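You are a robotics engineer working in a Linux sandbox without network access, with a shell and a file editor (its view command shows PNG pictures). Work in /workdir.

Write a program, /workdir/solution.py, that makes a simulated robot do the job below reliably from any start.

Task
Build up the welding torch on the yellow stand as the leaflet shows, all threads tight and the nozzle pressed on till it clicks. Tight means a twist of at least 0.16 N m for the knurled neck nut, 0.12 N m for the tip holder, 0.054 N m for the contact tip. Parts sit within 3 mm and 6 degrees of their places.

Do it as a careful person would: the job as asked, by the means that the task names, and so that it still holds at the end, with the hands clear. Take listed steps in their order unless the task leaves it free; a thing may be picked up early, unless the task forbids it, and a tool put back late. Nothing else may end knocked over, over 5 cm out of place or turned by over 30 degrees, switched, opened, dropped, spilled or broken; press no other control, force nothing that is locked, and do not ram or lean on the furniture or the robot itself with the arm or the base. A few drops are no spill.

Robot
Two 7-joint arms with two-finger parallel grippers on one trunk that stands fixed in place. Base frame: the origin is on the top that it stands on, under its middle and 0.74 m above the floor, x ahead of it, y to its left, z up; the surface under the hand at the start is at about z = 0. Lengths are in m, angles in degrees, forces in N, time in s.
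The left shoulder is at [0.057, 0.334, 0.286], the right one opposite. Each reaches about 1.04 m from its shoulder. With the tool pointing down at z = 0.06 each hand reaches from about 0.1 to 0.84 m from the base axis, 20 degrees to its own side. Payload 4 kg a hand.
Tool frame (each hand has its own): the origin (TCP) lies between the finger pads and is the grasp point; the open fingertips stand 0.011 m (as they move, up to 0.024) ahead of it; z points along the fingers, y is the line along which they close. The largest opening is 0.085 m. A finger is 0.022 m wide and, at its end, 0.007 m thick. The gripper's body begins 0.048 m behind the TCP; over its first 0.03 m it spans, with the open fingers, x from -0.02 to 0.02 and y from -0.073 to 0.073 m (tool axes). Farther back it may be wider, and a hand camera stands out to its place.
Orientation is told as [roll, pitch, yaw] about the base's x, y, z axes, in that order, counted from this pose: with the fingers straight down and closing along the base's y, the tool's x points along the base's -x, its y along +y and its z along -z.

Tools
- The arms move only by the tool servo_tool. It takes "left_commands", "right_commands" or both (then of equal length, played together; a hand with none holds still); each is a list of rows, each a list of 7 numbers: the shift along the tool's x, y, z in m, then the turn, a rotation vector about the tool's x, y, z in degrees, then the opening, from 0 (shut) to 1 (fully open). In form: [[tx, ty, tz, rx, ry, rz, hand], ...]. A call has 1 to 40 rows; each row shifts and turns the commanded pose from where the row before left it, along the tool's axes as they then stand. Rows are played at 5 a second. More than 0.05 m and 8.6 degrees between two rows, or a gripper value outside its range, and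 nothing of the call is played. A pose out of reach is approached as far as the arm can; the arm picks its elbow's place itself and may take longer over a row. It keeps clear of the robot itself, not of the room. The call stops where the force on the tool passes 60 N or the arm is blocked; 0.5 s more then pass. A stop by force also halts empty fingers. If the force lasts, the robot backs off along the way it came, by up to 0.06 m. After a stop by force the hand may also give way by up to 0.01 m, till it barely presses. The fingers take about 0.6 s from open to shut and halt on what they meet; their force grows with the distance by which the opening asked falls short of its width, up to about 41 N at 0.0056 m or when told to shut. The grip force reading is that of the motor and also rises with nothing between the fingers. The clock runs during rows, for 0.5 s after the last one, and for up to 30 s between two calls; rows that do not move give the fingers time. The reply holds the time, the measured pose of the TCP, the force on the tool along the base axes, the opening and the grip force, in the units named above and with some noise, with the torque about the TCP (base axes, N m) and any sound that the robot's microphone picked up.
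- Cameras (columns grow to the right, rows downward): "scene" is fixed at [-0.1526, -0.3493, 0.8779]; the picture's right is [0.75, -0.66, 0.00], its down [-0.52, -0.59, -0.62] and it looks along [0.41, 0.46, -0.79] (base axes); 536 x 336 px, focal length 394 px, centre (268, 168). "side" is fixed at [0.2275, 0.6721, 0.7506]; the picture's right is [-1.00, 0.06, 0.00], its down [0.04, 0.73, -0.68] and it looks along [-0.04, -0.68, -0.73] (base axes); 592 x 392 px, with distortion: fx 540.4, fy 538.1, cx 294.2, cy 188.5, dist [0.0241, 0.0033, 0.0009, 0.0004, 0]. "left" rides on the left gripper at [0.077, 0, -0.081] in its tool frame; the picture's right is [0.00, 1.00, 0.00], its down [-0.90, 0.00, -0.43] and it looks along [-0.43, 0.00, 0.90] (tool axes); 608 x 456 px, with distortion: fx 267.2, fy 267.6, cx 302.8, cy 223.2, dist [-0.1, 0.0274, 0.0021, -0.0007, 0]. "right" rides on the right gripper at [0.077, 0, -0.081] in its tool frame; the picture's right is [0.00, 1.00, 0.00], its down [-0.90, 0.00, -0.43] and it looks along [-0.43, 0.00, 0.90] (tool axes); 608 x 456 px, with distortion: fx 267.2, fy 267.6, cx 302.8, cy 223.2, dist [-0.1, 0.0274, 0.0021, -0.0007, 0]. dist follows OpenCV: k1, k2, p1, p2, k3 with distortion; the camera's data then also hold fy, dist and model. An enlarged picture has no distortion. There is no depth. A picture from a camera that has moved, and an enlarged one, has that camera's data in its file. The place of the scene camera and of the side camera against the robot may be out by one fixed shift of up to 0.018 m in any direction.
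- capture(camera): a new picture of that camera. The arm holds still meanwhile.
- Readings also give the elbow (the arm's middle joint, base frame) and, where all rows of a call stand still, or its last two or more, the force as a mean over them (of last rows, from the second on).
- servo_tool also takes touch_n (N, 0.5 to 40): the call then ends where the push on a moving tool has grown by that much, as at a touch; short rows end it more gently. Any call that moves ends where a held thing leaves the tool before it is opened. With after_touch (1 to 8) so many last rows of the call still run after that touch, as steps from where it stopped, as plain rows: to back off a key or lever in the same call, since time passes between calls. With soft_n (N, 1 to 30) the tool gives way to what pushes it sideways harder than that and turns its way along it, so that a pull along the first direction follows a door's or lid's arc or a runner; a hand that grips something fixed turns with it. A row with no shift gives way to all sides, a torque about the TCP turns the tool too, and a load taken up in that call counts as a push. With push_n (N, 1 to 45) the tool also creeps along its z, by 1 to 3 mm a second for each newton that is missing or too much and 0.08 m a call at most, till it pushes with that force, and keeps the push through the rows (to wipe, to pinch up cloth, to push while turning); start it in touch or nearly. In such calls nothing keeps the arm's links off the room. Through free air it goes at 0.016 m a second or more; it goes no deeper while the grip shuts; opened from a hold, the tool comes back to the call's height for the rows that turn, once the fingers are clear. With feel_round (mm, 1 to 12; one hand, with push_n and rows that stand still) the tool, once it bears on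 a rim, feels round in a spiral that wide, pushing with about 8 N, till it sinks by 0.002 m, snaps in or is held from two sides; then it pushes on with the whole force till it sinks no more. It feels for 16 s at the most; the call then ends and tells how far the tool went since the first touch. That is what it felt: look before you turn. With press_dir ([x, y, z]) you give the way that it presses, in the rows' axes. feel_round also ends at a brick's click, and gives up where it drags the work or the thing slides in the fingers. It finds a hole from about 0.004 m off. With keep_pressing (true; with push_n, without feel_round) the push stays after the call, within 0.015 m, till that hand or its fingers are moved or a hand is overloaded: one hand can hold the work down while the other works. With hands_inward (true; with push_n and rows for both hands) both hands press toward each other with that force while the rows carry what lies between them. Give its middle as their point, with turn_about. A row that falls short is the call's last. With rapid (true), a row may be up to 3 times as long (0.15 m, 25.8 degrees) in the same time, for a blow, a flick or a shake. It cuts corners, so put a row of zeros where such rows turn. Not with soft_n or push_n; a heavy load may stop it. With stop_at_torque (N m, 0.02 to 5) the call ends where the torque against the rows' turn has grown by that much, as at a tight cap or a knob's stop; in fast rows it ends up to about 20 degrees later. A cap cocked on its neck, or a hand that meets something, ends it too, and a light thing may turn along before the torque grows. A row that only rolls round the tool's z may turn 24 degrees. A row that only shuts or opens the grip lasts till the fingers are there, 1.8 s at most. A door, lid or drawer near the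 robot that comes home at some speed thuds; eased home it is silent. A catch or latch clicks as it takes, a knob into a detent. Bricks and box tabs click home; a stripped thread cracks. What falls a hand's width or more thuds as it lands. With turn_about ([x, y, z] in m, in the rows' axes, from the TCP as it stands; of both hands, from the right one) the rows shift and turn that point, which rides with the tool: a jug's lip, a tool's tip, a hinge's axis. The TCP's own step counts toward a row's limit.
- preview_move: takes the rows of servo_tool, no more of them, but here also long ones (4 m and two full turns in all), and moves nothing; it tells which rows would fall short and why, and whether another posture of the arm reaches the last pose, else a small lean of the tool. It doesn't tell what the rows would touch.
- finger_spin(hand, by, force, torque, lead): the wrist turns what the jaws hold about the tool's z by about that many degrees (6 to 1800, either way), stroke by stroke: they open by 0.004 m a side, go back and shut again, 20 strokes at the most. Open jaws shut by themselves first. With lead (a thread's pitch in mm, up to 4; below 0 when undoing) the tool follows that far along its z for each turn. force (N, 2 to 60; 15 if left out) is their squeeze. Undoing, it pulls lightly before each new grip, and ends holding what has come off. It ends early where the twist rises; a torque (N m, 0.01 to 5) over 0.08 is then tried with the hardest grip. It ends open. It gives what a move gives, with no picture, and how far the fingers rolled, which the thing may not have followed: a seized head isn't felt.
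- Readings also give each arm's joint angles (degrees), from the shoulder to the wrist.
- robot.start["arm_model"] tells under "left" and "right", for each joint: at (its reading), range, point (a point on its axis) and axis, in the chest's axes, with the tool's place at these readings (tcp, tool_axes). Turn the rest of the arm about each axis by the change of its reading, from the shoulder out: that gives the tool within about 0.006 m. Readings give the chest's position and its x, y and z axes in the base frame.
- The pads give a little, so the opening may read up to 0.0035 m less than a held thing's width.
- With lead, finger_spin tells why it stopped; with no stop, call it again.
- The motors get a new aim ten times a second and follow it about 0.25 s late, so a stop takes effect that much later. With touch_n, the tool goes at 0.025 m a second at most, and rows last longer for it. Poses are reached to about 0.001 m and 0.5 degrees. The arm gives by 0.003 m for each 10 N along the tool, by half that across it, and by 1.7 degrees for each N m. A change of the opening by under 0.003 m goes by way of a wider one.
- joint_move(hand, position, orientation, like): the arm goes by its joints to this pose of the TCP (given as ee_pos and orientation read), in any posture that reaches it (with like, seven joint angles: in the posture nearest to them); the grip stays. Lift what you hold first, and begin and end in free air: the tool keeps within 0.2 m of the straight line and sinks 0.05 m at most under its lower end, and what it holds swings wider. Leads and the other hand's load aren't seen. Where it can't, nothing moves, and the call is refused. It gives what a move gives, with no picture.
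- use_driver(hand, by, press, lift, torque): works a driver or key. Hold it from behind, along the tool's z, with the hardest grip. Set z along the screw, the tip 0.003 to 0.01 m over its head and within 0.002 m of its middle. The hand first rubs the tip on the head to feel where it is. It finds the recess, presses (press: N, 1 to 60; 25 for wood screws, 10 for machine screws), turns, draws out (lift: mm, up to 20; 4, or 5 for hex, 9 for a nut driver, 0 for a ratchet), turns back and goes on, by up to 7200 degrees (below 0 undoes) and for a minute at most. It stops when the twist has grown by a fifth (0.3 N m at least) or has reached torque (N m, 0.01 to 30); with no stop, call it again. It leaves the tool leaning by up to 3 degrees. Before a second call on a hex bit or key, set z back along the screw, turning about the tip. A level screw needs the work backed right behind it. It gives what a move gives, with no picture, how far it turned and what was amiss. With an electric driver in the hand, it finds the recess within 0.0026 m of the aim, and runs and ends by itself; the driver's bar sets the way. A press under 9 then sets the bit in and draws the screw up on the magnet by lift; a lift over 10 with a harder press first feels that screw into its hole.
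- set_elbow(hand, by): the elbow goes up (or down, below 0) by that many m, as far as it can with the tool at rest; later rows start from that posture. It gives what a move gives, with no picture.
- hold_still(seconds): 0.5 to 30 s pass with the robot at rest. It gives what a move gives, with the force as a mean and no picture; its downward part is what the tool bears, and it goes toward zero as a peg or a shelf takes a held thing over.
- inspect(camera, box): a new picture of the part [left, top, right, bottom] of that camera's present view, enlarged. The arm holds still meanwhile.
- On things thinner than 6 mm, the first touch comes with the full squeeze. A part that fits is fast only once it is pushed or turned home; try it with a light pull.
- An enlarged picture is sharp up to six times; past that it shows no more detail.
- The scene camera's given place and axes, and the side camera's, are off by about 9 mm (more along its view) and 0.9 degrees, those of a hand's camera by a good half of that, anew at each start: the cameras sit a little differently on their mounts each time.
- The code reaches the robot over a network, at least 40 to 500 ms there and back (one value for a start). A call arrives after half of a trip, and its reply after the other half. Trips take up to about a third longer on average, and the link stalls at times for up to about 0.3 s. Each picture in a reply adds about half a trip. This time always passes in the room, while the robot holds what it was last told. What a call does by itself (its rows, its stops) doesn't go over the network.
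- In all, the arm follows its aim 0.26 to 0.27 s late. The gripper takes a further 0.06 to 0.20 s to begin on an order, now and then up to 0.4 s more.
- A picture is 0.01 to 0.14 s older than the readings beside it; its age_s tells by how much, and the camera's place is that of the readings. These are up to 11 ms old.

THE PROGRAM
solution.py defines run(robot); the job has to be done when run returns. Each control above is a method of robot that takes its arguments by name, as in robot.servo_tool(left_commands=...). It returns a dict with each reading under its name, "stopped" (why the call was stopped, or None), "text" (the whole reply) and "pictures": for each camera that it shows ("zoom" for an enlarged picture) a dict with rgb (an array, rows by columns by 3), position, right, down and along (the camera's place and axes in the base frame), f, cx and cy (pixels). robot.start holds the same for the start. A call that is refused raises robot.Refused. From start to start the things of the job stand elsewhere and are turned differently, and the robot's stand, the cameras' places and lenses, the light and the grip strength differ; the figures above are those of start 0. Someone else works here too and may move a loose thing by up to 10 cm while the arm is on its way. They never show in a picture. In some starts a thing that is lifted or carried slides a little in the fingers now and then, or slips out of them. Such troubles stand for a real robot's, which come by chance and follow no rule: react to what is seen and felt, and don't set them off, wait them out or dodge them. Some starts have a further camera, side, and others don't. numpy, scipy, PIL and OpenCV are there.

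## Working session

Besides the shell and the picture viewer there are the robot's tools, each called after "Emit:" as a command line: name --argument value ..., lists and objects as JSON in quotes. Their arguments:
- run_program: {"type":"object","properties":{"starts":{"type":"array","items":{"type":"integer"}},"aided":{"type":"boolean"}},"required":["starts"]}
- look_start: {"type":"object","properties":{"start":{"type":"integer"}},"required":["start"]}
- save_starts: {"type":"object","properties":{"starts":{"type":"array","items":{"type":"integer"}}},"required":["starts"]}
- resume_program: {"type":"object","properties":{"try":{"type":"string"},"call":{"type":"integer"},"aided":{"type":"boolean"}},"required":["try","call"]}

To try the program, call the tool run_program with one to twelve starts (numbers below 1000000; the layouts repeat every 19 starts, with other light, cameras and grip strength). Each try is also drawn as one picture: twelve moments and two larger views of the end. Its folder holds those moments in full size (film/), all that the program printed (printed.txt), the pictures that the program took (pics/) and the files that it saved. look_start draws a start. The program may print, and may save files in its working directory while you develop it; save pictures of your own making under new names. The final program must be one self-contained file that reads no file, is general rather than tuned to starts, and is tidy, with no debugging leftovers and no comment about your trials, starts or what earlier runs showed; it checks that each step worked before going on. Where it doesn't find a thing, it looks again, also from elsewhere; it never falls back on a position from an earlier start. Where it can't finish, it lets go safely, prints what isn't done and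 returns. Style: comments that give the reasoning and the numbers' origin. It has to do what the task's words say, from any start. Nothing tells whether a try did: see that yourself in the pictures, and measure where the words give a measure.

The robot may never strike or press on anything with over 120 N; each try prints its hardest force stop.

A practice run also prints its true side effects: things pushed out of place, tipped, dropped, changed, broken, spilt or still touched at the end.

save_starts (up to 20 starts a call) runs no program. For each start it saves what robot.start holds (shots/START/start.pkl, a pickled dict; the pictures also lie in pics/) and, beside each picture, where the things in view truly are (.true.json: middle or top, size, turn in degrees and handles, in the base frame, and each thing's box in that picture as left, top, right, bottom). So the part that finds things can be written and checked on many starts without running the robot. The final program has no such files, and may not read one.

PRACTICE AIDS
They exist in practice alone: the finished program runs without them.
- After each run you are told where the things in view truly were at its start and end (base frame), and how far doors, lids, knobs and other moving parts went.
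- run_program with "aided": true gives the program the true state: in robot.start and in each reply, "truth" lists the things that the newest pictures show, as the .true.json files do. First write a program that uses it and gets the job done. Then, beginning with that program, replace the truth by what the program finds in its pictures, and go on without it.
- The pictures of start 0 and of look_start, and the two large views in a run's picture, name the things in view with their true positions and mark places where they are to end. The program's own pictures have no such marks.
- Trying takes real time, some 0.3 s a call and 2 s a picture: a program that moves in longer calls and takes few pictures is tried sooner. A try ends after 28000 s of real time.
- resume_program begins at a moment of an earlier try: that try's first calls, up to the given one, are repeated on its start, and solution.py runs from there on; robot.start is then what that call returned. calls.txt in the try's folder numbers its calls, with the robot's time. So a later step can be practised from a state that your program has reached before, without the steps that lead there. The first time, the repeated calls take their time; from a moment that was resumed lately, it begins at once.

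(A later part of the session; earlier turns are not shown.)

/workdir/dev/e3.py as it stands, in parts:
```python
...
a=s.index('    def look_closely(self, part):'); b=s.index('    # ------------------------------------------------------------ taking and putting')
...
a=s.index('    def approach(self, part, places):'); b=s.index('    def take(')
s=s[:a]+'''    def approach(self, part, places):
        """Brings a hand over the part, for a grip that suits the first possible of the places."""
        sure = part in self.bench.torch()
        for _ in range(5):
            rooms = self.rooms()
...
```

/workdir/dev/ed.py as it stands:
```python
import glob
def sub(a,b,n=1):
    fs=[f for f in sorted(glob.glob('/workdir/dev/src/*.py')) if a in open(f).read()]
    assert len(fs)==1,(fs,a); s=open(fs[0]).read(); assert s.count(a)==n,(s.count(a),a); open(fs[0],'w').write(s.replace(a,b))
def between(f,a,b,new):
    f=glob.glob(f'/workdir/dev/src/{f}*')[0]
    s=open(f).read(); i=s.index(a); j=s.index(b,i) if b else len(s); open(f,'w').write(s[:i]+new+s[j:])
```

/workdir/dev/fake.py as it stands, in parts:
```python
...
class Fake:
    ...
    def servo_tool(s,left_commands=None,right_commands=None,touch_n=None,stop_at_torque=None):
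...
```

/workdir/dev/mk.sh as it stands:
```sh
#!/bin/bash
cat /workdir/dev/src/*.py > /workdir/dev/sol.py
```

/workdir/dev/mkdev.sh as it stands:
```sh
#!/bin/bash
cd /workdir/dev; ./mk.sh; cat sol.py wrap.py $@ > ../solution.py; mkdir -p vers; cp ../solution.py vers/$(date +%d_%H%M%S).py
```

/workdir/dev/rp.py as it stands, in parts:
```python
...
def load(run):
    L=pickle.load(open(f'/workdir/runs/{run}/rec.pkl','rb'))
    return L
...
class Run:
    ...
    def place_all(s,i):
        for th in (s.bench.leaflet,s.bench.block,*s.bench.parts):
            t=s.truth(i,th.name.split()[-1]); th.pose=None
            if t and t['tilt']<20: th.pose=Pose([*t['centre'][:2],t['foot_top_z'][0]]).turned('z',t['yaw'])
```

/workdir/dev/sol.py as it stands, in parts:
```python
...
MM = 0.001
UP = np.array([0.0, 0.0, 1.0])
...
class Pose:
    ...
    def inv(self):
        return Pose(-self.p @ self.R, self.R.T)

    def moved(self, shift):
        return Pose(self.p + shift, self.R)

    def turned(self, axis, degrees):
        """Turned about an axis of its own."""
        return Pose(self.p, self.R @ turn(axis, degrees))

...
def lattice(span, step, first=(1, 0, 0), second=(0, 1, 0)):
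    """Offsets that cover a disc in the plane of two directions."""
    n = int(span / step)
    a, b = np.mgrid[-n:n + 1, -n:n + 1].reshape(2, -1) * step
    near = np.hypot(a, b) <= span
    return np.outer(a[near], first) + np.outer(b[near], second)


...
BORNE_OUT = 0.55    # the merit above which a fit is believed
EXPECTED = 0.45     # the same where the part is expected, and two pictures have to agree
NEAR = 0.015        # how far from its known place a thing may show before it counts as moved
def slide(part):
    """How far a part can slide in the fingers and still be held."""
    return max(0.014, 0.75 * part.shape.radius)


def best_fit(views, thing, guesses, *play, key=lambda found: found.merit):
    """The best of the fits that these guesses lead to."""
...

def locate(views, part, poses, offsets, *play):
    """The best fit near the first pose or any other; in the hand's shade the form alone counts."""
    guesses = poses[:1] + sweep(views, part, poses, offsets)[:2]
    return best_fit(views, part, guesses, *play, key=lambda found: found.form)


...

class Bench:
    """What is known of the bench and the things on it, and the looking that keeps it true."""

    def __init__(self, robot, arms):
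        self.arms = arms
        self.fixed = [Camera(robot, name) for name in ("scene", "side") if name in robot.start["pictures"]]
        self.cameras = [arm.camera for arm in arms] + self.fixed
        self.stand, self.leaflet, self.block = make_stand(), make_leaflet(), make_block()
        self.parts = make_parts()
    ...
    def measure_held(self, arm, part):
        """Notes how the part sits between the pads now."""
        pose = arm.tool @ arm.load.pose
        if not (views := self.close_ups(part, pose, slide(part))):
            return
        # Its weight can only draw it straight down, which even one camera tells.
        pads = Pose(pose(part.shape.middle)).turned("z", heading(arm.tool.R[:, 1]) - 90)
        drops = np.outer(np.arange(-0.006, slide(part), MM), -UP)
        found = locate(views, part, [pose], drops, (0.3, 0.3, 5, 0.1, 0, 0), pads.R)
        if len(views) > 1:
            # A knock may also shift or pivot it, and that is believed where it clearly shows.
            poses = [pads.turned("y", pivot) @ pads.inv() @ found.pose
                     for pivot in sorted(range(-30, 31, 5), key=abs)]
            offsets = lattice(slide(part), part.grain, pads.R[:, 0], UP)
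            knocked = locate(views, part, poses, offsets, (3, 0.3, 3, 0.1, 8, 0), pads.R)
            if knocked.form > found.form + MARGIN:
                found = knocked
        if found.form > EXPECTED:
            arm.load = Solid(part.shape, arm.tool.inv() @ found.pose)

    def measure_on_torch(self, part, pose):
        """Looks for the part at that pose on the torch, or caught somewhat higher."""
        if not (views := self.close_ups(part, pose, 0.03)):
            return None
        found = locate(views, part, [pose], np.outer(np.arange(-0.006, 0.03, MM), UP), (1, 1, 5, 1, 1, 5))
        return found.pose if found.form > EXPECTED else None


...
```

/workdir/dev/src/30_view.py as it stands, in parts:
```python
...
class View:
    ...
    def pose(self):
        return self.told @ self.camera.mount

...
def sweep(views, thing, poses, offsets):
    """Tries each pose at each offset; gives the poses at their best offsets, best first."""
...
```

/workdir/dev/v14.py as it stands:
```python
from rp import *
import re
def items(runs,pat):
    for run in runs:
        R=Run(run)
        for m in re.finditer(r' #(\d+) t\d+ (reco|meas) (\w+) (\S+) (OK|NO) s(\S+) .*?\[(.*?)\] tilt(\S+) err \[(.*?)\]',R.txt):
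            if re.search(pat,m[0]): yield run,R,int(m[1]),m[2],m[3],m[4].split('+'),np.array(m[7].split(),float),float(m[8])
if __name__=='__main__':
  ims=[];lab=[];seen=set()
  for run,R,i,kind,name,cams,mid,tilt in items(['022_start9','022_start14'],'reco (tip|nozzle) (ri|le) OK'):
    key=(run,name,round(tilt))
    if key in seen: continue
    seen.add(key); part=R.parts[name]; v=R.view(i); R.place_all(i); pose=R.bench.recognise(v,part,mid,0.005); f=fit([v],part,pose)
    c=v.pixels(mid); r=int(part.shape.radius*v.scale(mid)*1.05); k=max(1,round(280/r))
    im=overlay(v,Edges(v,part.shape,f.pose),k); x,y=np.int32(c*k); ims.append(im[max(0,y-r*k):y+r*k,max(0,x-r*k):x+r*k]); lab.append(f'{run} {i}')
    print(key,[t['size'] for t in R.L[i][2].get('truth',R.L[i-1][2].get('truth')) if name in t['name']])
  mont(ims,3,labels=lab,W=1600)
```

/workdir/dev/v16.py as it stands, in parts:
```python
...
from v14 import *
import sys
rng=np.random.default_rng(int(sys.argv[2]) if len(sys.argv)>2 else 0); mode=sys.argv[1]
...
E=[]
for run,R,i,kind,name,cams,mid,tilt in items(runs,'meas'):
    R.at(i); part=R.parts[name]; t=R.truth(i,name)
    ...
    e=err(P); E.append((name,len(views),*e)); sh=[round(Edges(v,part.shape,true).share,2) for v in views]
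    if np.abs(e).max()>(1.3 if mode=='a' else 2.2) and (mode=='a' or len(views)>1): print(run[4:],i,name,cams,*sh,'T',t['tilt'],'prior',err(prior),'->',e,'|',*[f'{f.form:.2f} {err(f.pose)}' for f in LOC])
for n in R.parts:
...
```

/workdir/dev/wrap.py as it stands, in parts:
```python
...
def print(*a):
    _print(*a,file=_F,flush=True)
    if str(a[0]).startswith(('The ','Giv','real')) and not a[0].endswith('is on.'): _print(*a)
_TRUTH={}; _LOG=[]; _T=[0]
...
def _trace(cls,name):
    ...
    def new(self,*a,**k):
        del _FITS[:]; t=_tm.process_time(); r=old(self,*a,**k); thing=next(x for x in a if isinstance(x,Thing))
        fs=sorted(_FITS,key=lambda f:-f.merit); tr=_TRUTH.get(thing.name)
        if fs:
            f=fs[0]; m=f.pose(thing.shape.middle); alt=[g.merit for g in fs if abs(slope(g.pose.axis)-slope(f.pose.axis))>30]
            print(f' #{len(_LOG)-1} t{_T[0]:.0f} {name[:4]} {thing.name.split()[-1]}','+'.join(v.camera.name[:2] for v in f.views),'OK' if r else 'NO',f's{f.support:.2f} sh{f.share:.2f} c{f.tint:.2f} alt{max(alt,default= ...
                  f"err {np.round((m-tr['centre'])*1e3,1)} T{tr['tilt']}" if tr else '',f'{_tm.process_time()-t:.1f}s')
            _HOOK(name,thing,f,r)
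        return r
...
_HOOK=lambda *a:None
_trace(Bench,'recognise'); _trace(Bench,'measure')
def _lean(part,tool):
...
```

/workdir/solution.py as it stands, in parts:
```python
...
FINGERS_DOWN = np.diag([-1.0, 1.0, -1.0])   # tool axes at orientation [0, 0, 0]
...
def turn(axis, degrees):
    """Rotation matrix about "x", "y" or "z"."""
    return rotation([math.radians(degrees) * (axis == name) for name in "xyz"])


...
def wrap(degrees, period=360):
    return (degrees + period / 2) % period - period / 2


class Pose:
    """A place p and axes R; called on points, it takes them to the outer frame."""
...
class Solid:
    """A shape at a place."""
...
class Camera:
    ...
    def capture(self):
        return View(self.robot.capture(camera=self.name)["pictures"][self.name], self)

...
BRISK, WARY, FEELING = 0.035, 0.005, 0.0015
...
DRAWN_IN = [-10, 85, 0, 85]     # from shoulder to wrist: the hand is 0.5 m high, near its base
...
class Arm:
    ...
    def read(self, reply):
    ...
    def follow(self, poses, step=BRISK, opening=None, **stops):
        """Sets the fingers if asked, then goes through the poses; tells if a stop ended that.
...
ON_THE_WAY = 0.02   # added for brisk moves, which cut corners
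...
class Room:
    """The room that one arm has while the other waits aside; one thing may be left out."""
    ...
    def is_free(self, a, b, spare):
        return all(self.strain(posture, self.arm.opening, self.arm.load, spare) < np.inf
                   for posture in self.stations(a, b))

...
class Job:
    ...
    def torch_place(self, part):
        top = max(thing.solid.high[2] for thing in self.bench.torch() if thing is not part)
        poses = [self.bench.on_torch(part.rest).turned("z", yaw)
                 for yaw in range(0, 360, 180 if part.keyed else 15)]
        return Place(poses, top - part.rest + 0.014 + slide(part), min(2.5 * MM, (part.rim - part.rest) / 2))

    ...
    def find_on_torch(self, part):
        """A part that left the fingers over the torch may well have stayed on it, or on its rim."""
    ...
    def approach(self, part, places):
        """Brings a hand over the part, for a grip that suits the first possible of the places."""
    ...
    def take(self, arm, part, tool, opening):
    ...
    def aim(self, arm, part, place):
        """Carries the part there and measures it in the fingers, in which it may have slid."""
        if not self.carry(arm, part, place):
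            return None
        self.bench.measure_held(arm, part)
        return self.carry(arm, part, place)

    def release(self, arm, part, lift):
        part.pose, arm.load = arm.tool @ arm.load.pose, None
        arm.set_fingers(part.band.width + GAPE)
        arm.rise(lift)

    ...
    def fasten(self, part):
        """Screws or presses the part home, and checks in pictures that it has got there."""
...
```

```bash
cd /workdir/dev; export OMP_NUM_THREADS=1; sed -i 's/^import sys$/import sys,os/' v16.py; (python v16.py a > o1.txt 2>&1 &  python v16.py b > o2.txt 2>&1; wait); cat o1.txt; echo; cat o2.txt
```

```text
start0 481 nozzle ['ri'] 1.0 T 0 prior [-0.1  9.   0. ] -> [-0.1  1.9 -0. ] | 0.73 [-0.1  1.9 -0. ]
start0 521 nozzle ['ri', 'sc'] 1.0 0.32 T 0 prior [0.1 4.  0. ] -> [-0.   1.6  0. ] | 0.71 [-0.   1.6  0. ] 0.72 [-0.   1.3  0.4]
start0 535 nozzle ['ri', 'sc'] 1.0 0.41 T 0 prior [-0.  4.  0.] -> [-0.4  1.4  0. ] | 0.71 [-0.4  1.4  0. ] 0.73 [-0.4  1.2  0.5]
start14 82 neck ['ri', 'le'] 0.9 0.8 T 0 prior [0.1 9.  0. ] -> [-0.4  1.8 -0. ] | 0.59 [-0.4  1.8 -0. ] 0.60 [-0.3  1.9 -0.3]
start14 194 insulator ['ri', 'sc'] 0.75 0.67 T 0 prior [-0.3  4.   0. ] -> [ 0.1 -0.9 -1.4] | 0.61 [ 0.  -0.8  0. ] 0.67 [ 0.1 -0.9 -1.4]
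start14 288 diffuser ['ri', 'le'] 1.0 0.86 T 0 prior [-0.3  9.   0. ] -> [-2.6  4.7 -3.4] | 0.48 [-1.1  2.5  0. ] 0.56 [-2.6  4.7 -3.4]
start14 517 nozzle ['le', 'si'] 1.0 0.77 T 0 prior [0.4 9.  0. ] -> [-0.3 -1.6 -0. ] | 0.72 [-0.3 -1.6  0. ] 0.73 [-0.3 -1.8 -0.3]
start2 78 neck ['ri', 'le'] 0.98 0.45 T 0 prior [0.1 4.  0. ] -> [-0.2  1.4  0. ] | 0.75 [-0.2  1.4  0. ] 0.78 [-0.1  1.1  0.4]
start2 217 insulator ['le', 'sc'] 0.75 0.39 T 4 prior [0.1 9.  0. ] -> [-0.4  0.2  2.5] | 0.49 [-0.7  1.3 -0. ] 0.67 [-0.4  0.2  2.5]
start2 258 insulator ['le', 'ri'] 0.75 0.37 T 3 prior [-0.4  9.   0. ] -> [ 0.7 -0.9  1.7] | 0.61 [ 0.6 -0.6  0. ] 0.70 [ 0.7 -0.9  1.7]
start2 289 holder ['le', 'sc'] 0.82 0.4 T 1 prior [-0.4  4.   0. ] -> [-0.4  1.9 -0. ] | 0.58 [-0.4  1.9 -0. ] 0.58 [0.2 0.4 0.8]
start2 474 nozzle ['le'] 1.0 T 1 prior [-0.1  9.   0. ] -> [-0.1  1.6 -0. ] | 0.79 [-0.1  1.6 -0. ]
start3 164 neck ['ri', 'si'] 1.0 0.41 T 5 prior [0.2 4.  0. ] -> [ 1.2  0.3 -3. ] | 0.46 [-0.3  4.3  0. ] 0.74 [ 1.2  0.3 -3. ]
start3 330 neck ['ri'] 1.0 T 10 prior [0.3 4.  0. ] -> [ 0.3  4.  -0. ] | 0.37 [ 0.3 -2.1 -0. ]
start3 346 neck ['ri', 'si'] 0.94 0.41 T 0 prior [0.5 9.  0. ] -> [-4.7  0.3 -7.6] | 0.46 [ 0.9  7.6 -0. ] 0.58 [-4.7  0.3 -7.6]
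start3 435 insulator ['ri', 'si'] 0.77 0.48 T 0 prior [0.3 9.  0. ] -> [ 1.2  0.6 -1.7] | 0.60 [ 1.1  0.3 -0. ] 0.71 [ 1.2  0.6 -1.7]
start5 95 nut ['ri', 'le'] 0.96 0.61 T 0 prior [0.2 9.  0. ] -> [-1.6 -0.1 -0.6] | 0.45 [-0.6 -0.6 -0. ] 0.56 [-1.6 -0.1 -0.6]
start5 269 tip ['ri', 'sc'] 1.0 0.18 T 4 prior [-0.2  4.   0. ] -> [ 0.   0.6 -3.3] | 0.47 [-0.4  0.4 -0. ] 0.64 [ 0.   0.6 -3.3]
start5 278 tip ['ri', 'sc'] 1.0 0.02 T 4 prior [0.3 0.  0. ] -> [-0.   1.2 -4.2] | 0.54 [0.5 0.  0. ] 0.67 [-0.   1.2 -4.2]
start9 99 nut ['ri', 'le'] 1.0 0.88 T 0 prior [-0.4  9.   0. ] -> [-0.4  9.  -0. ] | 0.45 [-0.4 -0.2 -0. ] 0.49 [-0.2 -0.2 -0.7]
start9 309 tip ['le', 'sc'] 1.0 0.96 T 0 prior [-0.4  9.   0. ] -> [-1.4  1.1  0. ] | 0.68 [-1.4  1.1  0. ] 0.70 [-1.5  1.1 -0. ]
start9 422 nozzle ['ri', 'sc'] 1.0 0.43 T 0 prior [-0.2 -0.   0. ] -> [ 0.5  0.8 -1.4] | 0.52 [ 0.1  0.6 -0. ] 0.60 [ 0.5  0.8 -1.4]
start9 478 nozzle ['ri', 'sc'] 0.81 0.73 T 0 prior [0.1 9.  0. ] -> [-0.3  1.4  0. ] | 0.66 [-0.3  1.4  0. ] 0.66 [-0.2  1.4 -0.3]
start9 504 nozzle ['ri', 'sc'] 0.84 0.69 T 1 prior [0.2 0.  0. ] -> [-0.4  1.5  0. ] | 0.74 [-0.4  1.5  0. ] 0.76 [-1.   1.8  0.3]
neck 1 1 mean [0.3 4.  0. ] rms [0.3 4.  0. ]
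neck 2 10 mean [-0.   0.5 -1.1] rms [1.6 0.9 2.6]
nut 1 1 mean [-0.4  0.4  0. ] rms [0.4 0.4 0. ]
nut 2 5 mean [-0.7  1.8 -0.1] rms [0.9 4.  0.3]
insulator 1 2 mean [0.2 0.8 0. ] rms [0.4 0.9 0. ]
insulator 2 8 mean [0.2 0.2 0.1] rms [0.6 0.7 1.3]
holder 1 2 mean [0.1 0.6 0. ] rms [0.1 0.7 0. ]
holder 2 4 mean [0.1 0.1 0. ] rms [0.5 1.1 0. ]
diffuser 1 1 mean [0.1 0.  0. ] rms [0.1 0.  0. ]
diffuser 2 5 mean [-0.5  1.6 -0.9] rms [1.4 2.3 1.6]
tip 1 8 mean [-0.3  0.9  0. ] rms [0.3 0.9 0. ]
tip 2 9 mean [-0.5  1.1 -0.9] rms [0.8 1.1 1.8]
nozzle 1 8 mean [0.1 0.8 0. ] rms [0.3 1.  0. ]
nozzle 2 18 mean [ 0.1  0.5 -0.1] rms [0.5 1.1 0.4]

start14 288 diffuser ['ri', 'le'] 1.0 0.86 T 0 prior [-1.  -1.6 -8.2] -> [-1.  -1.6 -8.2] | 0.39 [-1.4  2.7 -8.2] 0.40 [-2.5  4.5  3.1]
start14 373 tip ['ri', 'sc'] 0.85 0.41 T 2 prior [-3.9  3.5  8.5] -> [-3.6  6.1 -2.1] | 0.41 [-4.   3.8  8.5] 0.63 [-3.6  6.1 -2.1]
start14 517 nozzle ['le', 'si'] 1.0 0.77 T 0 prior [4.5 1.5 5.1] -> [-3.1 -1.8  4. ] | 0.32 [ 3.9 -0.2  5.1] 0.47 [-3.1 -1.8  4. ]
start2 217 insulator ['le', 'sc'] 0.75 0.39 T 4 prior [ 3.2  1.8 -5.3] -> [-0.4  0.2  2.5] | 0.35 [ 3.3 -4.5 -5.3] 0.67 [-0.4  0.2  2.5]
start3 164 neck ['ri', 'si'] 1.0 0.41 T 5 prior [ 0.9  6.2 -7.1] -> [-3.3 -0.2 -9.8] | 0.46 [ 0.9  4.1 -7.1] 0.61 [-3.3 -0.2 -9.8]
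start3 541 diffuser ['ri', 'si'] 0.83 0.34 T 0 prior [-0.1  7.7  5.5] -> [0.4 1.5 5.5] | 0.63 [0.4 1.5 5.5] 0.63 [0.5 1.4 4.6]
start5 269 tip ['ri', 'sc'] 1.0 0.18 T 4 prior [-1.   6.9  1.2] -> [-1.1  1.9 -4.2] | 0.46 [-1.   0.7  1.2] 0.64 [-1.1  1.9 -4.2]
start5 278 tip ['ri', 'sc'] 1.0 0.02 T 4 prior [ 0.8 -1.7  0.5] -> [-0.   1.1 -4.3] | 0.56 [ 0.7 -1.   0.5] 0.65 [-0.   1.1 -4.3]
start9 464 nozzle ['ri', 'sc'] 1.0 0.45 T 1 prior [-4.3 -3.2  7.4] -> [-3.7  2.9  2.2] | 0.44 [-4.9  1.2  7.4] 0.64 [-3.7  2.9  2.2]
start9 584 nozzle ['ri', 'sc'] 0.75 0.4 T 2 prior [3.1 1.9 9.7] -> [ 1.  -1.5  3.1] | 0.38 [3.  0.5 9.7] 0.60 [ 1.  -1.5  3.1]
neck 1 1 mean [-0.9  1.6 -9.1] rms [0.9 1.6 9.1]
neck 2 10 mean [ 0.3  0.4 -0.7] rms [1.3 0.7 3.2]
nut 1 1 mean [-4.9  0.4 -8.4] rms [4.9 0.4 8.4]
nut 2 5 mean [-0.4 -0.1 -0.6] rms [0.7 0.2 0.7]
insulator 1 2 mean [-1.2  3.5  4.4] rms [2.6 5.5 5.6]
insulator 2 8 mean [0.  0.3 0. ] rms [0.7 0.6 1.3]
holder 1 2 mean [ 0.   3.2 -5.6] rms [4.4 4.1 7.1]
holder 2 4 mean [ 0.2 -0.3  0.2] rms [0.4 0.6 0.5]
diffuser 1 1 mean [-4.7  4.6 -9.6] rms [4.7 4.6 9.6]
diffuser 2 5 mean [-0.2  0.5 -1.2] rms [0.8 1.2 4.5]
tip 1 8 mean [-0.4  1.1  2.2] rms [2.7 2.4 7. ]
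tip 2 9 mean [-1.1  1.8 -1.3] rms [1.5 2.4 2.3]
nozzle 1 8 mean [-0.3  1.8 -1.4] rms [2.3 2.1 5.4]
nozzle 2 18 mean [-0.1  0.4  0.3] rms [1.3 1.3 1.5]
```

```bash
cd /workdir/dev; export OMP_NUM_THREADS=1; python - <<'E'
from ed import *
between('60','def locate(views','class Bench','''def locate(views, part, expected, guesses, *play):
    """The best fit from these guesses, with a slight leaning toward the expected pose.

    In the hand's shade colours are not to be trusted, so the form alone counts.
    """
    return best_fit(views, part, guesses, *play, key=lambda found: found.form - 3 * norm(found.pose.p - expected.p))


def heights(part, pose, low, high):
    """The pose at heights from low to high above its own, close enough for a fit to bridge."""
    step = 2 * part.grain
    return [pose.moved(UP * step * k) for k in range(round(low / step), round(high / step) + 1)]


MARGIN = 0.09


''')
sub('''        drops = np.outer(np.arange(-0.006, slide(part), MM), -UP)
        found = locate(views, part, [pose], drops, (0.3, 0.3, 5, 0.1, 0, 0), pads.R)
''','''        guesses = heights(part, pose, -slide(part), 0.006)
        found = locate(views, part, pose, guesses, (0.3, 0.3, 5, 0.1, 0, 0), pads.R)
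''')
sub('''            poses = [pads.turned("y", pivot) @ pads.inv() @ found.pose
                     for pivot in sorted(range(-30, 31, 5), key=abs)]
            offsets = lattice(slide(part), part.grain, pads.R[:, 0], UP)
            knocked = locate(views, part, poses, offsets, (3, 0.3, 3, 0.1, 8, 0), pads.R)
''','''            poses = [pads.turned("y", pivot) @ pads.inv() @ pose for pivot in range(-30, 31, 3)]
            guesses = sweep(views, part, poses, lattice(slide(part), part.grain, pads.R[:, 0], UP))[:6]
            knocked = locate(views, part, pose, guesses + [found.pose], (3, 0.3, 3, 0.1, 8, 0), pads.R)
''')
sub('''locate(views, part, [pose], np.outer(np.arange(-0.006, 0.03, MM), UP), (1, 1, 5, 1, 1, 5))''','''locate(views, part, pose, heights(part, pose, -0.008, 0.03), (1, 1, 5, 1, 1, 5))''')
sub('EXPECTED = 0.45','EXPECTED = 0.42')
E
./mk.sh; sed -i 's/(1.3 if mode/(1.9 if mode/' v16.py; (python v16.py a > o1.txt 2>&1 &  python v16.py b > o2.txt 2>&1; wait); cat o1.txt; echo; grep -v " 1 . mean" o2.txt
```

```text
start2 217 insulator ['le', 'sc'] 0.75 0.39 T 4 prior [0.1 9.  0. ] -> [-0.4  0.3  2.5] | 0.52 [-0.3  1.  -0. ] 0.67 [-0.4  0.3  2.5]
start3 164 neck ['ri', 'si'] 1.0 0.41 T 5 prior [0.2 4.  0. ] -> [ 1.   0.4 -3.3] | 0.50 [ 0.1 -0.4  0. ] 0.76 [ 1.   0.4 -3.3]
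start3 330 neck ['ri'] 1.0 T 10 prior [0.3 4.  0. ] -> [ 0.3  4.  -0. ] | 0.40 [ 0.3 10.8 -0. ]
start5 269 tip ['ri', 'sc'] 1.0 0.18 T 4 prior [-0.2  4.   0. ] -> [ 0.   0.6 -3.3] | 0.47 [-0.4  0.4 -0. ] 0.64 [ 0.   0.6 -3.3]
start5 278 tip ['ri', 'sc'] 1.0 0.02 T 4 prior [0.3 0.  0. ] -> [-0.   1.2 -4.2] | 0.54 [0.5 0.  0. ] 0.67 [-0.   1.2 -4.2]
neck 1 1 mean [0.3 4.  0. ] rms [0.3 4.  0. ]
neck 2 10 mean [ 0.4  0.5 -0.3] rms [0.6 0.9 1. ]
nut 1 1 mean [-0.4  0.4  0. ] rms [0.4 0.4 0. ]
nut 2 5 mean [-0.6 -0.1  0. ] rms [0.7 0.2 0. ]
insulator 1 2 mean [0.2 0.8 0. ] rms [0.4 0.9 0. ]
insulator 2 8 mean [0.1 0.3 0.1] rms [0.7 0.5 1.1]
holder 1 2 mean [0.1 0.6 0. ] rms [0.1 0.7 0. ]
holder 2 4 mean [0.1 0.1 0. ] rms [0.5 1.1 0. ]
diffuser 1 1 mean [0.1 0.  0. ] rms [0.1 0.  0. ]
diffuser 2 5 mean [0.1 0.7 0. ] rms [0.7 0.8 0. ]
tip 1 8 mean [-0.3  0.7  0. ] rms [0.3 0.8 0. ]
tip 2 9 mean [-0.5  1.1 -0.7] rms [0.8 1.1 1.8]
nozzle 1 8 mean [0.1 0.8 0. ] rms [0.3 1.  0. ]
nozzle 2 18 mean [0.1 0.5 0. ] rms [0.5 1.1 0. ]

start14 288 diffuser ['ri', 'le'] 1.0 0.86 T 0 prior [-1.  -1.6 -8.2] -> [-0.9  1.3 -8.2] | 0.43 [-0.9  1.3 -8.2] 0.51 [-3.5  4.1  3. ]
start14 332 tip ['ri', 'le'] 0.87 0.76 T 0 prior [-3.   7.3 -2.7] -> [-3.1  3.7 -2.7] | 0.49 [-3.1  3.7 -2.7] 0.56 [-0.9  0.9 -0.3]
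start14 373 tip ['ri', 'sc'] 0.85 0.41 T 2 prior [-3.9  3.5  8.5] -> [-2.7  5.3 -2.6] | 0.41 [-4.   3.8  8.5] 0.61 [-2.7  5.3 -2.6]
start2 104 neck ['ri', 'sc'] 0.98 0.62 T 0 prior [ 4.3  7.6 -9.7] -> [ 0.1 -2.3 -1.1] | 0.41 [ 4.4  3.6 -9.7] 0.60 [ 0.1 -2.3 -1.1]
start2 217 insulator ['le', 'sc'] 0.75 0.39 T 4 prior [ 3.2  1.8 -5.3] -> [-0.4  0.2  2.5] | 0.39 [ 3.5 -1.4 -5.3] 0.67 [-0.4  0.2  2.5]
start3 164 neck ['ri', 'si'] 1.0 0.41 T 5 prior [ 0.9  6.2 -7.1] -> [ 1.2  1.7 -7.1] | 0.57 [ 1.2  1.7 -7.1] 0.60 [-3.2 -0.3 -9.7]
start3 541 diffuser ['ri', 'si'] 0.83 0.34 T 0 prior [-0.1  7.7  5.5] -> [0.4 1.5 5.5] | 0.63 [0.4 1.5 5.5] 0.63 [0.5 1.4 4.6]
start5 269 tip ['ri', 'sc'] 1.0 0.18 T 4 prior [-1.   6.9  1.2] -> [ 0.   0.6 -3.3] | 0.45 [-1.1  0.1  1.2] 0.64 [ 0.   0.6 -3.3]
start9 422 nozzle ['ri', 'sc'] 1.0 0.43 T 0 prior [ 2.7  7.  -7.4] -> [ 2.8 10.1 -7.4] | 0.51 [ 2.8 10.1 -7.4] 0.58 [ 0.6  0.8 -1.5]
start9 464 nozzle ['ri', 'sc'] 1.0 0.45 T 1 prior [-4.3 -3.2  7.4] -> [-1.9  4.  -5.9] | 0.45 [-4.5  5.3  7.4] 0.63 [-1.9  4.  -5.9]
start9 624 nozzle ['ri', 'sc'] 0.75 0.59 T 1 prior [-3.2  7.6  6. ] -> [1.5 0.3 2.5] | 0.34 [-3.4 16.4  6. ] 0.57 [1.5 0.3 2.5]
neck 2 10 mean [ 0.7  0.6 -0.5] rms [0.9 1.3 2.5]
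nut 2 5 mean [-0.5 -0.1 -0.6] rms [0.7 0.2 0.7]
insulator 2 8 mean [ 0.1  0.2 -0. ] rms [0.7 0.6 1.3]
holder 2 4 mean [ 0.2 -0.4  0.2] rms [0.4 0.6 0.6]
diffuser 2 5 mean [-0.2  1.1 -1.2] rms [0.7 1.2 4.5]
tip 2 9 mean [-1.1  1.6 -1.2] rms [1.6 2.4 1.8]
nozzle 2 18 mean [ 0.2  1.  -0.6] rms [1.  2.7 2.4]
```

```bash
cd /workdir/dev; cat e4.py | head -30; grep -A4 CAL ../runs/022_start5/log.txt
```

```text
from ed import sub
sub('''    def edge_maps(self, shrink):
        """For each direction, how clearly such an edge runs near each pixel of a smaller copy."""
        vivid, level = (cv2.resize(image, None, fx=shrink, fy=shrink, interpolation=cv2.INTER_AREA)
                        for image in (self.vivid, self.level))
''','''    def edge_maps(self, shrink, bounds):
        """For each direction, how clearly such an edge runs near each pixel of a smaller copy.

        Edges that border on the given colour count three times as much as others.
        """
        vivid, level, tint = (cv2.resize(image, None, fx=shrink, fy=shrink, interpolation=cv2.INTER_AREA)
                              for image in (self.vivid, self.level, np.float32(self.coloured(bounds))))
        weight = np.clip(cv2.dilate(3 * tint, np.ones((3, 3))), 1 / 3, 1)
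''')
sub("maps.append(np.float32(clear))","maps.append(np.float32(clear * weight))")
sub("view.edge_maps(shrink)","view.edge_maps(shrink, thing.colour)")
sub("Shape([slab(6, 4, 0, 14), lathe","Shape([slab(6, 4, -14, 0, bevel=1) * (1, 1, -1), lathe")
sub('''        share = 2 * span * self.first.focal[1] / ((point - pose.p) @ pose.axis) / size[1]
''','''        share = 2 * span * self.first.focal[1] / size[1] / max((point - pose.p) @ pose.axis - span / 2, MM)
''')
CAL [ 0.4401 -0.1099  0.    ] 0.1 
    left [ 0.9  2.3 11.6] [-0.02  0.13 -0.05] 
    right [-0.4  0.8 -0.4] [-0.35  0.16  0.21] 
    scene [ 5.9 17.5 17.5] [ 0.68  0.07 -1.69] 
    side [ -6.4  33.1 -14. ] [ 0.44  0.26 -0.31]
```

```bash
cd /workdir/dev; cat > mkres.py <<'E'
"""python mkres.py RUN CALL > res.py : text of a dev helper that rebuilds the Job at that moment"""
import sys
from rp import *
R=Run(sys.argv[1]); i=int(sys.argv[2]); R.place_all(i); B=R.bench
P=lambda p:(p.p.round(6).tolist(),p.R.round(8).tolist())
print(f'''
def resume_job(robot,done):
    robot.start=dict(robot.start); robot.start["pictures"]={{n:robot.capture(camera=n)["pictures"][n] for n in {list(R.cams)}}}
    J=Job(robot); B=J.bench
    for c in B.cameras: c.mount=Pose(*{ {n:P(c.mount) for n,c in R.cams.items()} }[c.name]); c.calibrated=True
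    D={ {t.name:P(t.pose) for t in (B.stand,B.leaflet,B.block,*B.parts) if t.pose} }
    for t in (B.stand,B.leaflet,B.block,*B.parts): t.pose=Pose(*D[t.name]) if t.name in D else None
    B.outline=np.float32(B.stand.pose([[-.64,-.3,0],[.64,-.3,0],[.64,.55,0],[-.64,.55,0]])[:,:2])
    for arm in J.arms:
        outward = np.r_[-60 * arm.side, DRAWN_IN, 0]
        if Room(arm, B).is_free(arm.lookout, outward, ON_THE_WAY): arm.aside = outward
    del J.undone[:done]
    return J
''')
E
python mkres.py 022_start5 254 > res.py; cat > x1.py <<'E'
def _run(robot):
    J=resume_job(robot,5); B=J.bench; arm=J.arms[1]; tip,noz=B.parts[5:]; tip.pose=None; arm.opening=0
    arm.load=Solid(tip.shape,arm.tool.inv()@Pose(arm.tool(UP*0.033),arm.tool.R@FINGERS_DOWN))
    base=Pose((0.44,-0.11,0),turn('z',-150)@FINGERS_DOWN); X,Y=base.R[:,0],base.R[:,1]
    def at(x,y,foot): return base.moved(X*x*MM+Y*y*MM+UP*(foot+0.033))
    def loc(): d=arm.tool.p-base.p; return np.round(np.array([d@X,d@Y,d[2]-0.033])*1e3,1)
    def F(): return np.round([arm.force@X,arm.force@Y,arm.force[2]],1)
    def tr(n='contact tip'): t=_TRUTH[n]; return t['centre'],t['tilt']
    for x,y in ((0,0),(1,0),(0,1.5),(2.5,0),(0,-2.5),(-1.5,0),(0,0)):
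        arm.follow([arm.tool.moved(UP*0.004),at(x,y,0.218)],WARY)
        arm.follow([at(x,y,0.217)],FEELING)
        t=arm.follow([at(x,y,0.207)],FEELING,touch_n=2.5); print('The peck',x,y,t,loc(),F(),tr())
        here=arm.tool
        for s in (1.5,-1.5):
            arm.follow([here.moved(Y*s*MM)]*3,FEELING); print('The     side',s,loc(),F())
        arm.follow([here],FEELING)
    arm.follow([arm.tool.moved(UP*0.004),at(3,1,0.218)],WARY); arm.follow([at(3,1,0.207)],FEELING,touch_n=2.5); print('The before feel',loc(),F(),tr())
    r=robot.servo_tool(right_commands=[[0]*7]*5,push_n=6,feel_round=4); arm.read(r); print('The feel',r['stopped'],loc(),F(),tr())
    arm.follow([arm.tool.moved(UP*0.006),at(0,0,0.218)],FEELING); arm.follow([at(0,0,0.207)],FEELING,touch_n=2.5)
    J.release(arm,tip,0.05); print('The released',tr())
    torch=J.torch_place(noz); arm,tool,opening,place=J.approach(noz,[torch]); J.take(arm,noz,tool,opening); goal=J.aim(arm,noz,torch)
    def tf(foot): return goal.moved(UP*(foot-goal.p[2]))@arm.load.pose.inv()
    arm.follow([tf(0.22)],WARY,touch_n=3); arm.follow([tf(0.189)],FEELING,touch_n=2.5)
    for foot in np.arange(0.188,0.166,-0.001):
        arm.follow([tf(foot)]*3,FEELING); print('The nozzle',round(foot,4),round(arm.tool(arm.load.pose.p)[2],4),arm.force,arm.heard,_TRUTH['gas nozzle']['foot_top_z'])
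        if arm.force[2]>13: break
    J.release(arm,noz,torch.lift); J.find_on_torch(noz); print('The nozzle at',noz.pose and noz.pose.p,tr('gas nozzle'))
    J.fasten(noz); print('The end',tr('gas nozzle'))
E
python - <<'E'
import re
s=open('/workdir/dev/wrap.py').read()
s=s.replace("_trace(Bench,'recognise'); _trace(Bench,'measure')","_trace(Bench,'recognise'); _trace(Bench,'measure_held'); _trace(Bench,'measure_on_torch')")
s=s.replace("f=fs[0]; m=","P=(a[0].tool@a[0].load.pose) if name=='measure_held' else r; f=min(fs,key=lambda f:norm(f.pose.p-P.p)) if P else fs[0]; ok=P and norm(f.pose.p-P.p)<1e-6; f=f if ok else fs[0]; m=")
s=s.replace("'OK' if r else 'NO'","'OK' if ok else 'NO'").replace("{name[:4]}","{name.replace(\"measure_held\",\"held\")[:4]}")
open('/workdir/dev/wrap.py','w').write(s)
E
sed -i "s/(reco|meas)/(reco|meas|held)/" v14.py; sed -i "s/items(runs,'meas')/items(runs,'meas|held')/" v16.py; ./mkdev.sh res.py x1.py; python -c "import ast;ast.parse(open('/workdir/solution.py').read())"
```

```text
(no output)
```

Emit:
resume_program --try "022_start5" --call 260 --aided true

```text
start 5: the program ran to its end; ended at 843 s after 86 calls; force stops 0; side effects: none; picture: runs/023_start5/film.png
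truly, at the start (base frame, m): torch neck middle [0.703, -0.017, 0.065], turned 10.0 degrees; insulator middle [0.103, -0.19, 0.007], turned -106.0 degrees; gas diffuser middle [0.335, -0.239, 0.007], turned 18.0 degrees; knurled neck nut middle [0.257, -0.147, 0.01], turned -156.0 degrees; tip holder middle [0.672, -0.186, 0.014], turned -135.0 degrees; contact tip middle [0.736, -0.191, 0.016], turned -109.0 degrees; gas nozzle middle [0.432, -0.014, 0.034], turned -65.0 degrees; leaflet middle [0.496, 0.222, 0.133], turned -1.0 degrees
truly, at the end (base frame, m): torch neck middle [0.44, -0.11, 0.138], turned 0.0 degrees; insulator middle [0.44, -0.11, 0.179], turned -70.0 degrees; gas diffuser middle [0.44, -0.11, 0.205], turned 113.0 degrees; knurled neck nut middle [0.44, -0.11, 0.098], turned 158.0 degrees; tip holder middle [0.44, -0.11, 0.2], turned -135.0 degrees; contact tip middle [0.44, -0.11, 0.228], turned -88.0 degrees; gas nozzle middle [0.44, -0.11, 0.208], turned -90.0 degrees; nylon block middle [0.674, -0.022, 0.012], turned 10.0 degrees; leaflet middle [0.496, 0.222, 0.133], turned -1.0 degrees
The peck 0 0 True [  0.2   0.2 212. ] [ 0.2 -0.6  0. ] ([0.44, -0.11, 0.228], 0)
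The     side 1.5 [  0.6   0.8 212.2] [-0.7 -0.6  0.9]
The     side -1.5 [ -0.4  -0.7 211.9] [ 0.3  0.9 -0.3]
The peck 1 0 True [  1.8  -0.1 213.5] [ 0.5 -0.1 -1. ] ([0.442, -0.109, 0.229], 1)
The     side 1.5 [  1.1   0.4 214. ] [ 0.4 -0.  -0.3]
The     side -1.5 [  2.3  -1.4 213.6] [-0.4  1.4 -0.5]
The peck 0 1.5 True [  0.2   2.  213.5] [-0.  -0.4 -0.1] ([0.441, -0.112, 0.23], 1)
The     side 1.5 [ -0.6   2.3 213.5] [ 0.  -0.1 -0.2]
The     side -1.5 [  0.2   1.9 213.5] [ 0.3  0.1 -1. ]
The peck 2.5 0 True [  1.9  -0.5 211.5] [-0.9 -0.1  0.3] ([0.441, -0.109, 0.228], 1)
The     side 1.5 [  2.5   0.3 211.6] [-1.8  0.3  0.5]
The     side -1.5 [  2.1  -1.1 211.3] [-0.6  1.  -0.1]
The peck 0 -2.5 True [ -0.6  -1.9 213.2] [ 0.5  0.1 -0.2] ([0.438, -0.109, 0.23], 1)
The     side 1.5 [ -1.   -0.6 213.5] [0.1 0.5 0.9]
The     side -1.5 [ -0.8  -2.9 213.2] [ 1.3  1.1 -1. ]
The peck -1.5 0 True [ -2.8   0.7 213.3] [ 0.6 -0.5  0.3] ([0.438, -0.112, 0.23], 1)
The     side 1.5 [ -2.2   1.6 213.1] [-0.4 -0.7  0.2]
The     side -1.5 [ -2.3  -0.8 214.2] [ 0.1 -0.5  0.5]
The peck 0 0 True [ -0.2   0.3 211.4] [-0.8 -0.7  0.6] ([0.44, -0.11, 0.228], 0)
The     side 1.5 [  0.2   1.7 211.4] [ 0.4 -0.8 -0.1]
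The     side -1.5 [ -0.3  -0.5 211.6] [ 0.3  1.  -2.5]
The before feel [  3.8   1.5 213.3] [-1.1 -0.5  0.4] ([0.443, -0.109, 0.23], 0)
The feel None [  8.4   8.4 210.6] [-0.8 -1.6  4.2] ([0.451, -0.113, 0.228], 1)
The released ([0.44, -0.11, 0.228], 0)
The nozzle 0.188 0.1883 [-0.2  0.4 -0.6] None [0.188, 0.255]
The nozzle 0.187 0.1878 [0.1 0.8 1.3] None [0.187, 0.254]
The nozzle 0.186 0.1867 [-0.2 -0.8  3.5] None [0.186, 0.253]
The nozzle 0.185 0.1863 [1.2 0.5 4.8] None [0.186, 0.253]
The nozzle 0.184 0.1857 [-0.4  0.7  7.4] None [0.185, 0.252]
The nozzle 0.183 0.182 [-0.1  2.7  5.7] None [0.181, 0.248]
The nozzle 0.182 0.1818 [-1.   0.3  7.2] None [0.181, 0.248]
The nozzle 0.181 0.1815 [-1.4  1.   7.9] None [0.181, 0.248]
The nozzle 0.18 0.1811 [-1.7  1.2 10.5] None [0.18, 0.248]
The nozzle 0.179 0.1799 [-0.4  2.  13.4] None [0.179, 0.247]
The nozzle at [ 0.4398 -0.1101  0.1794] ([0.44, -0.11, 0.213], 0)
The end ([0.44, -0.11, 0.208], 0)
real 441 cpu 21 sim 842.2 calls 87
```

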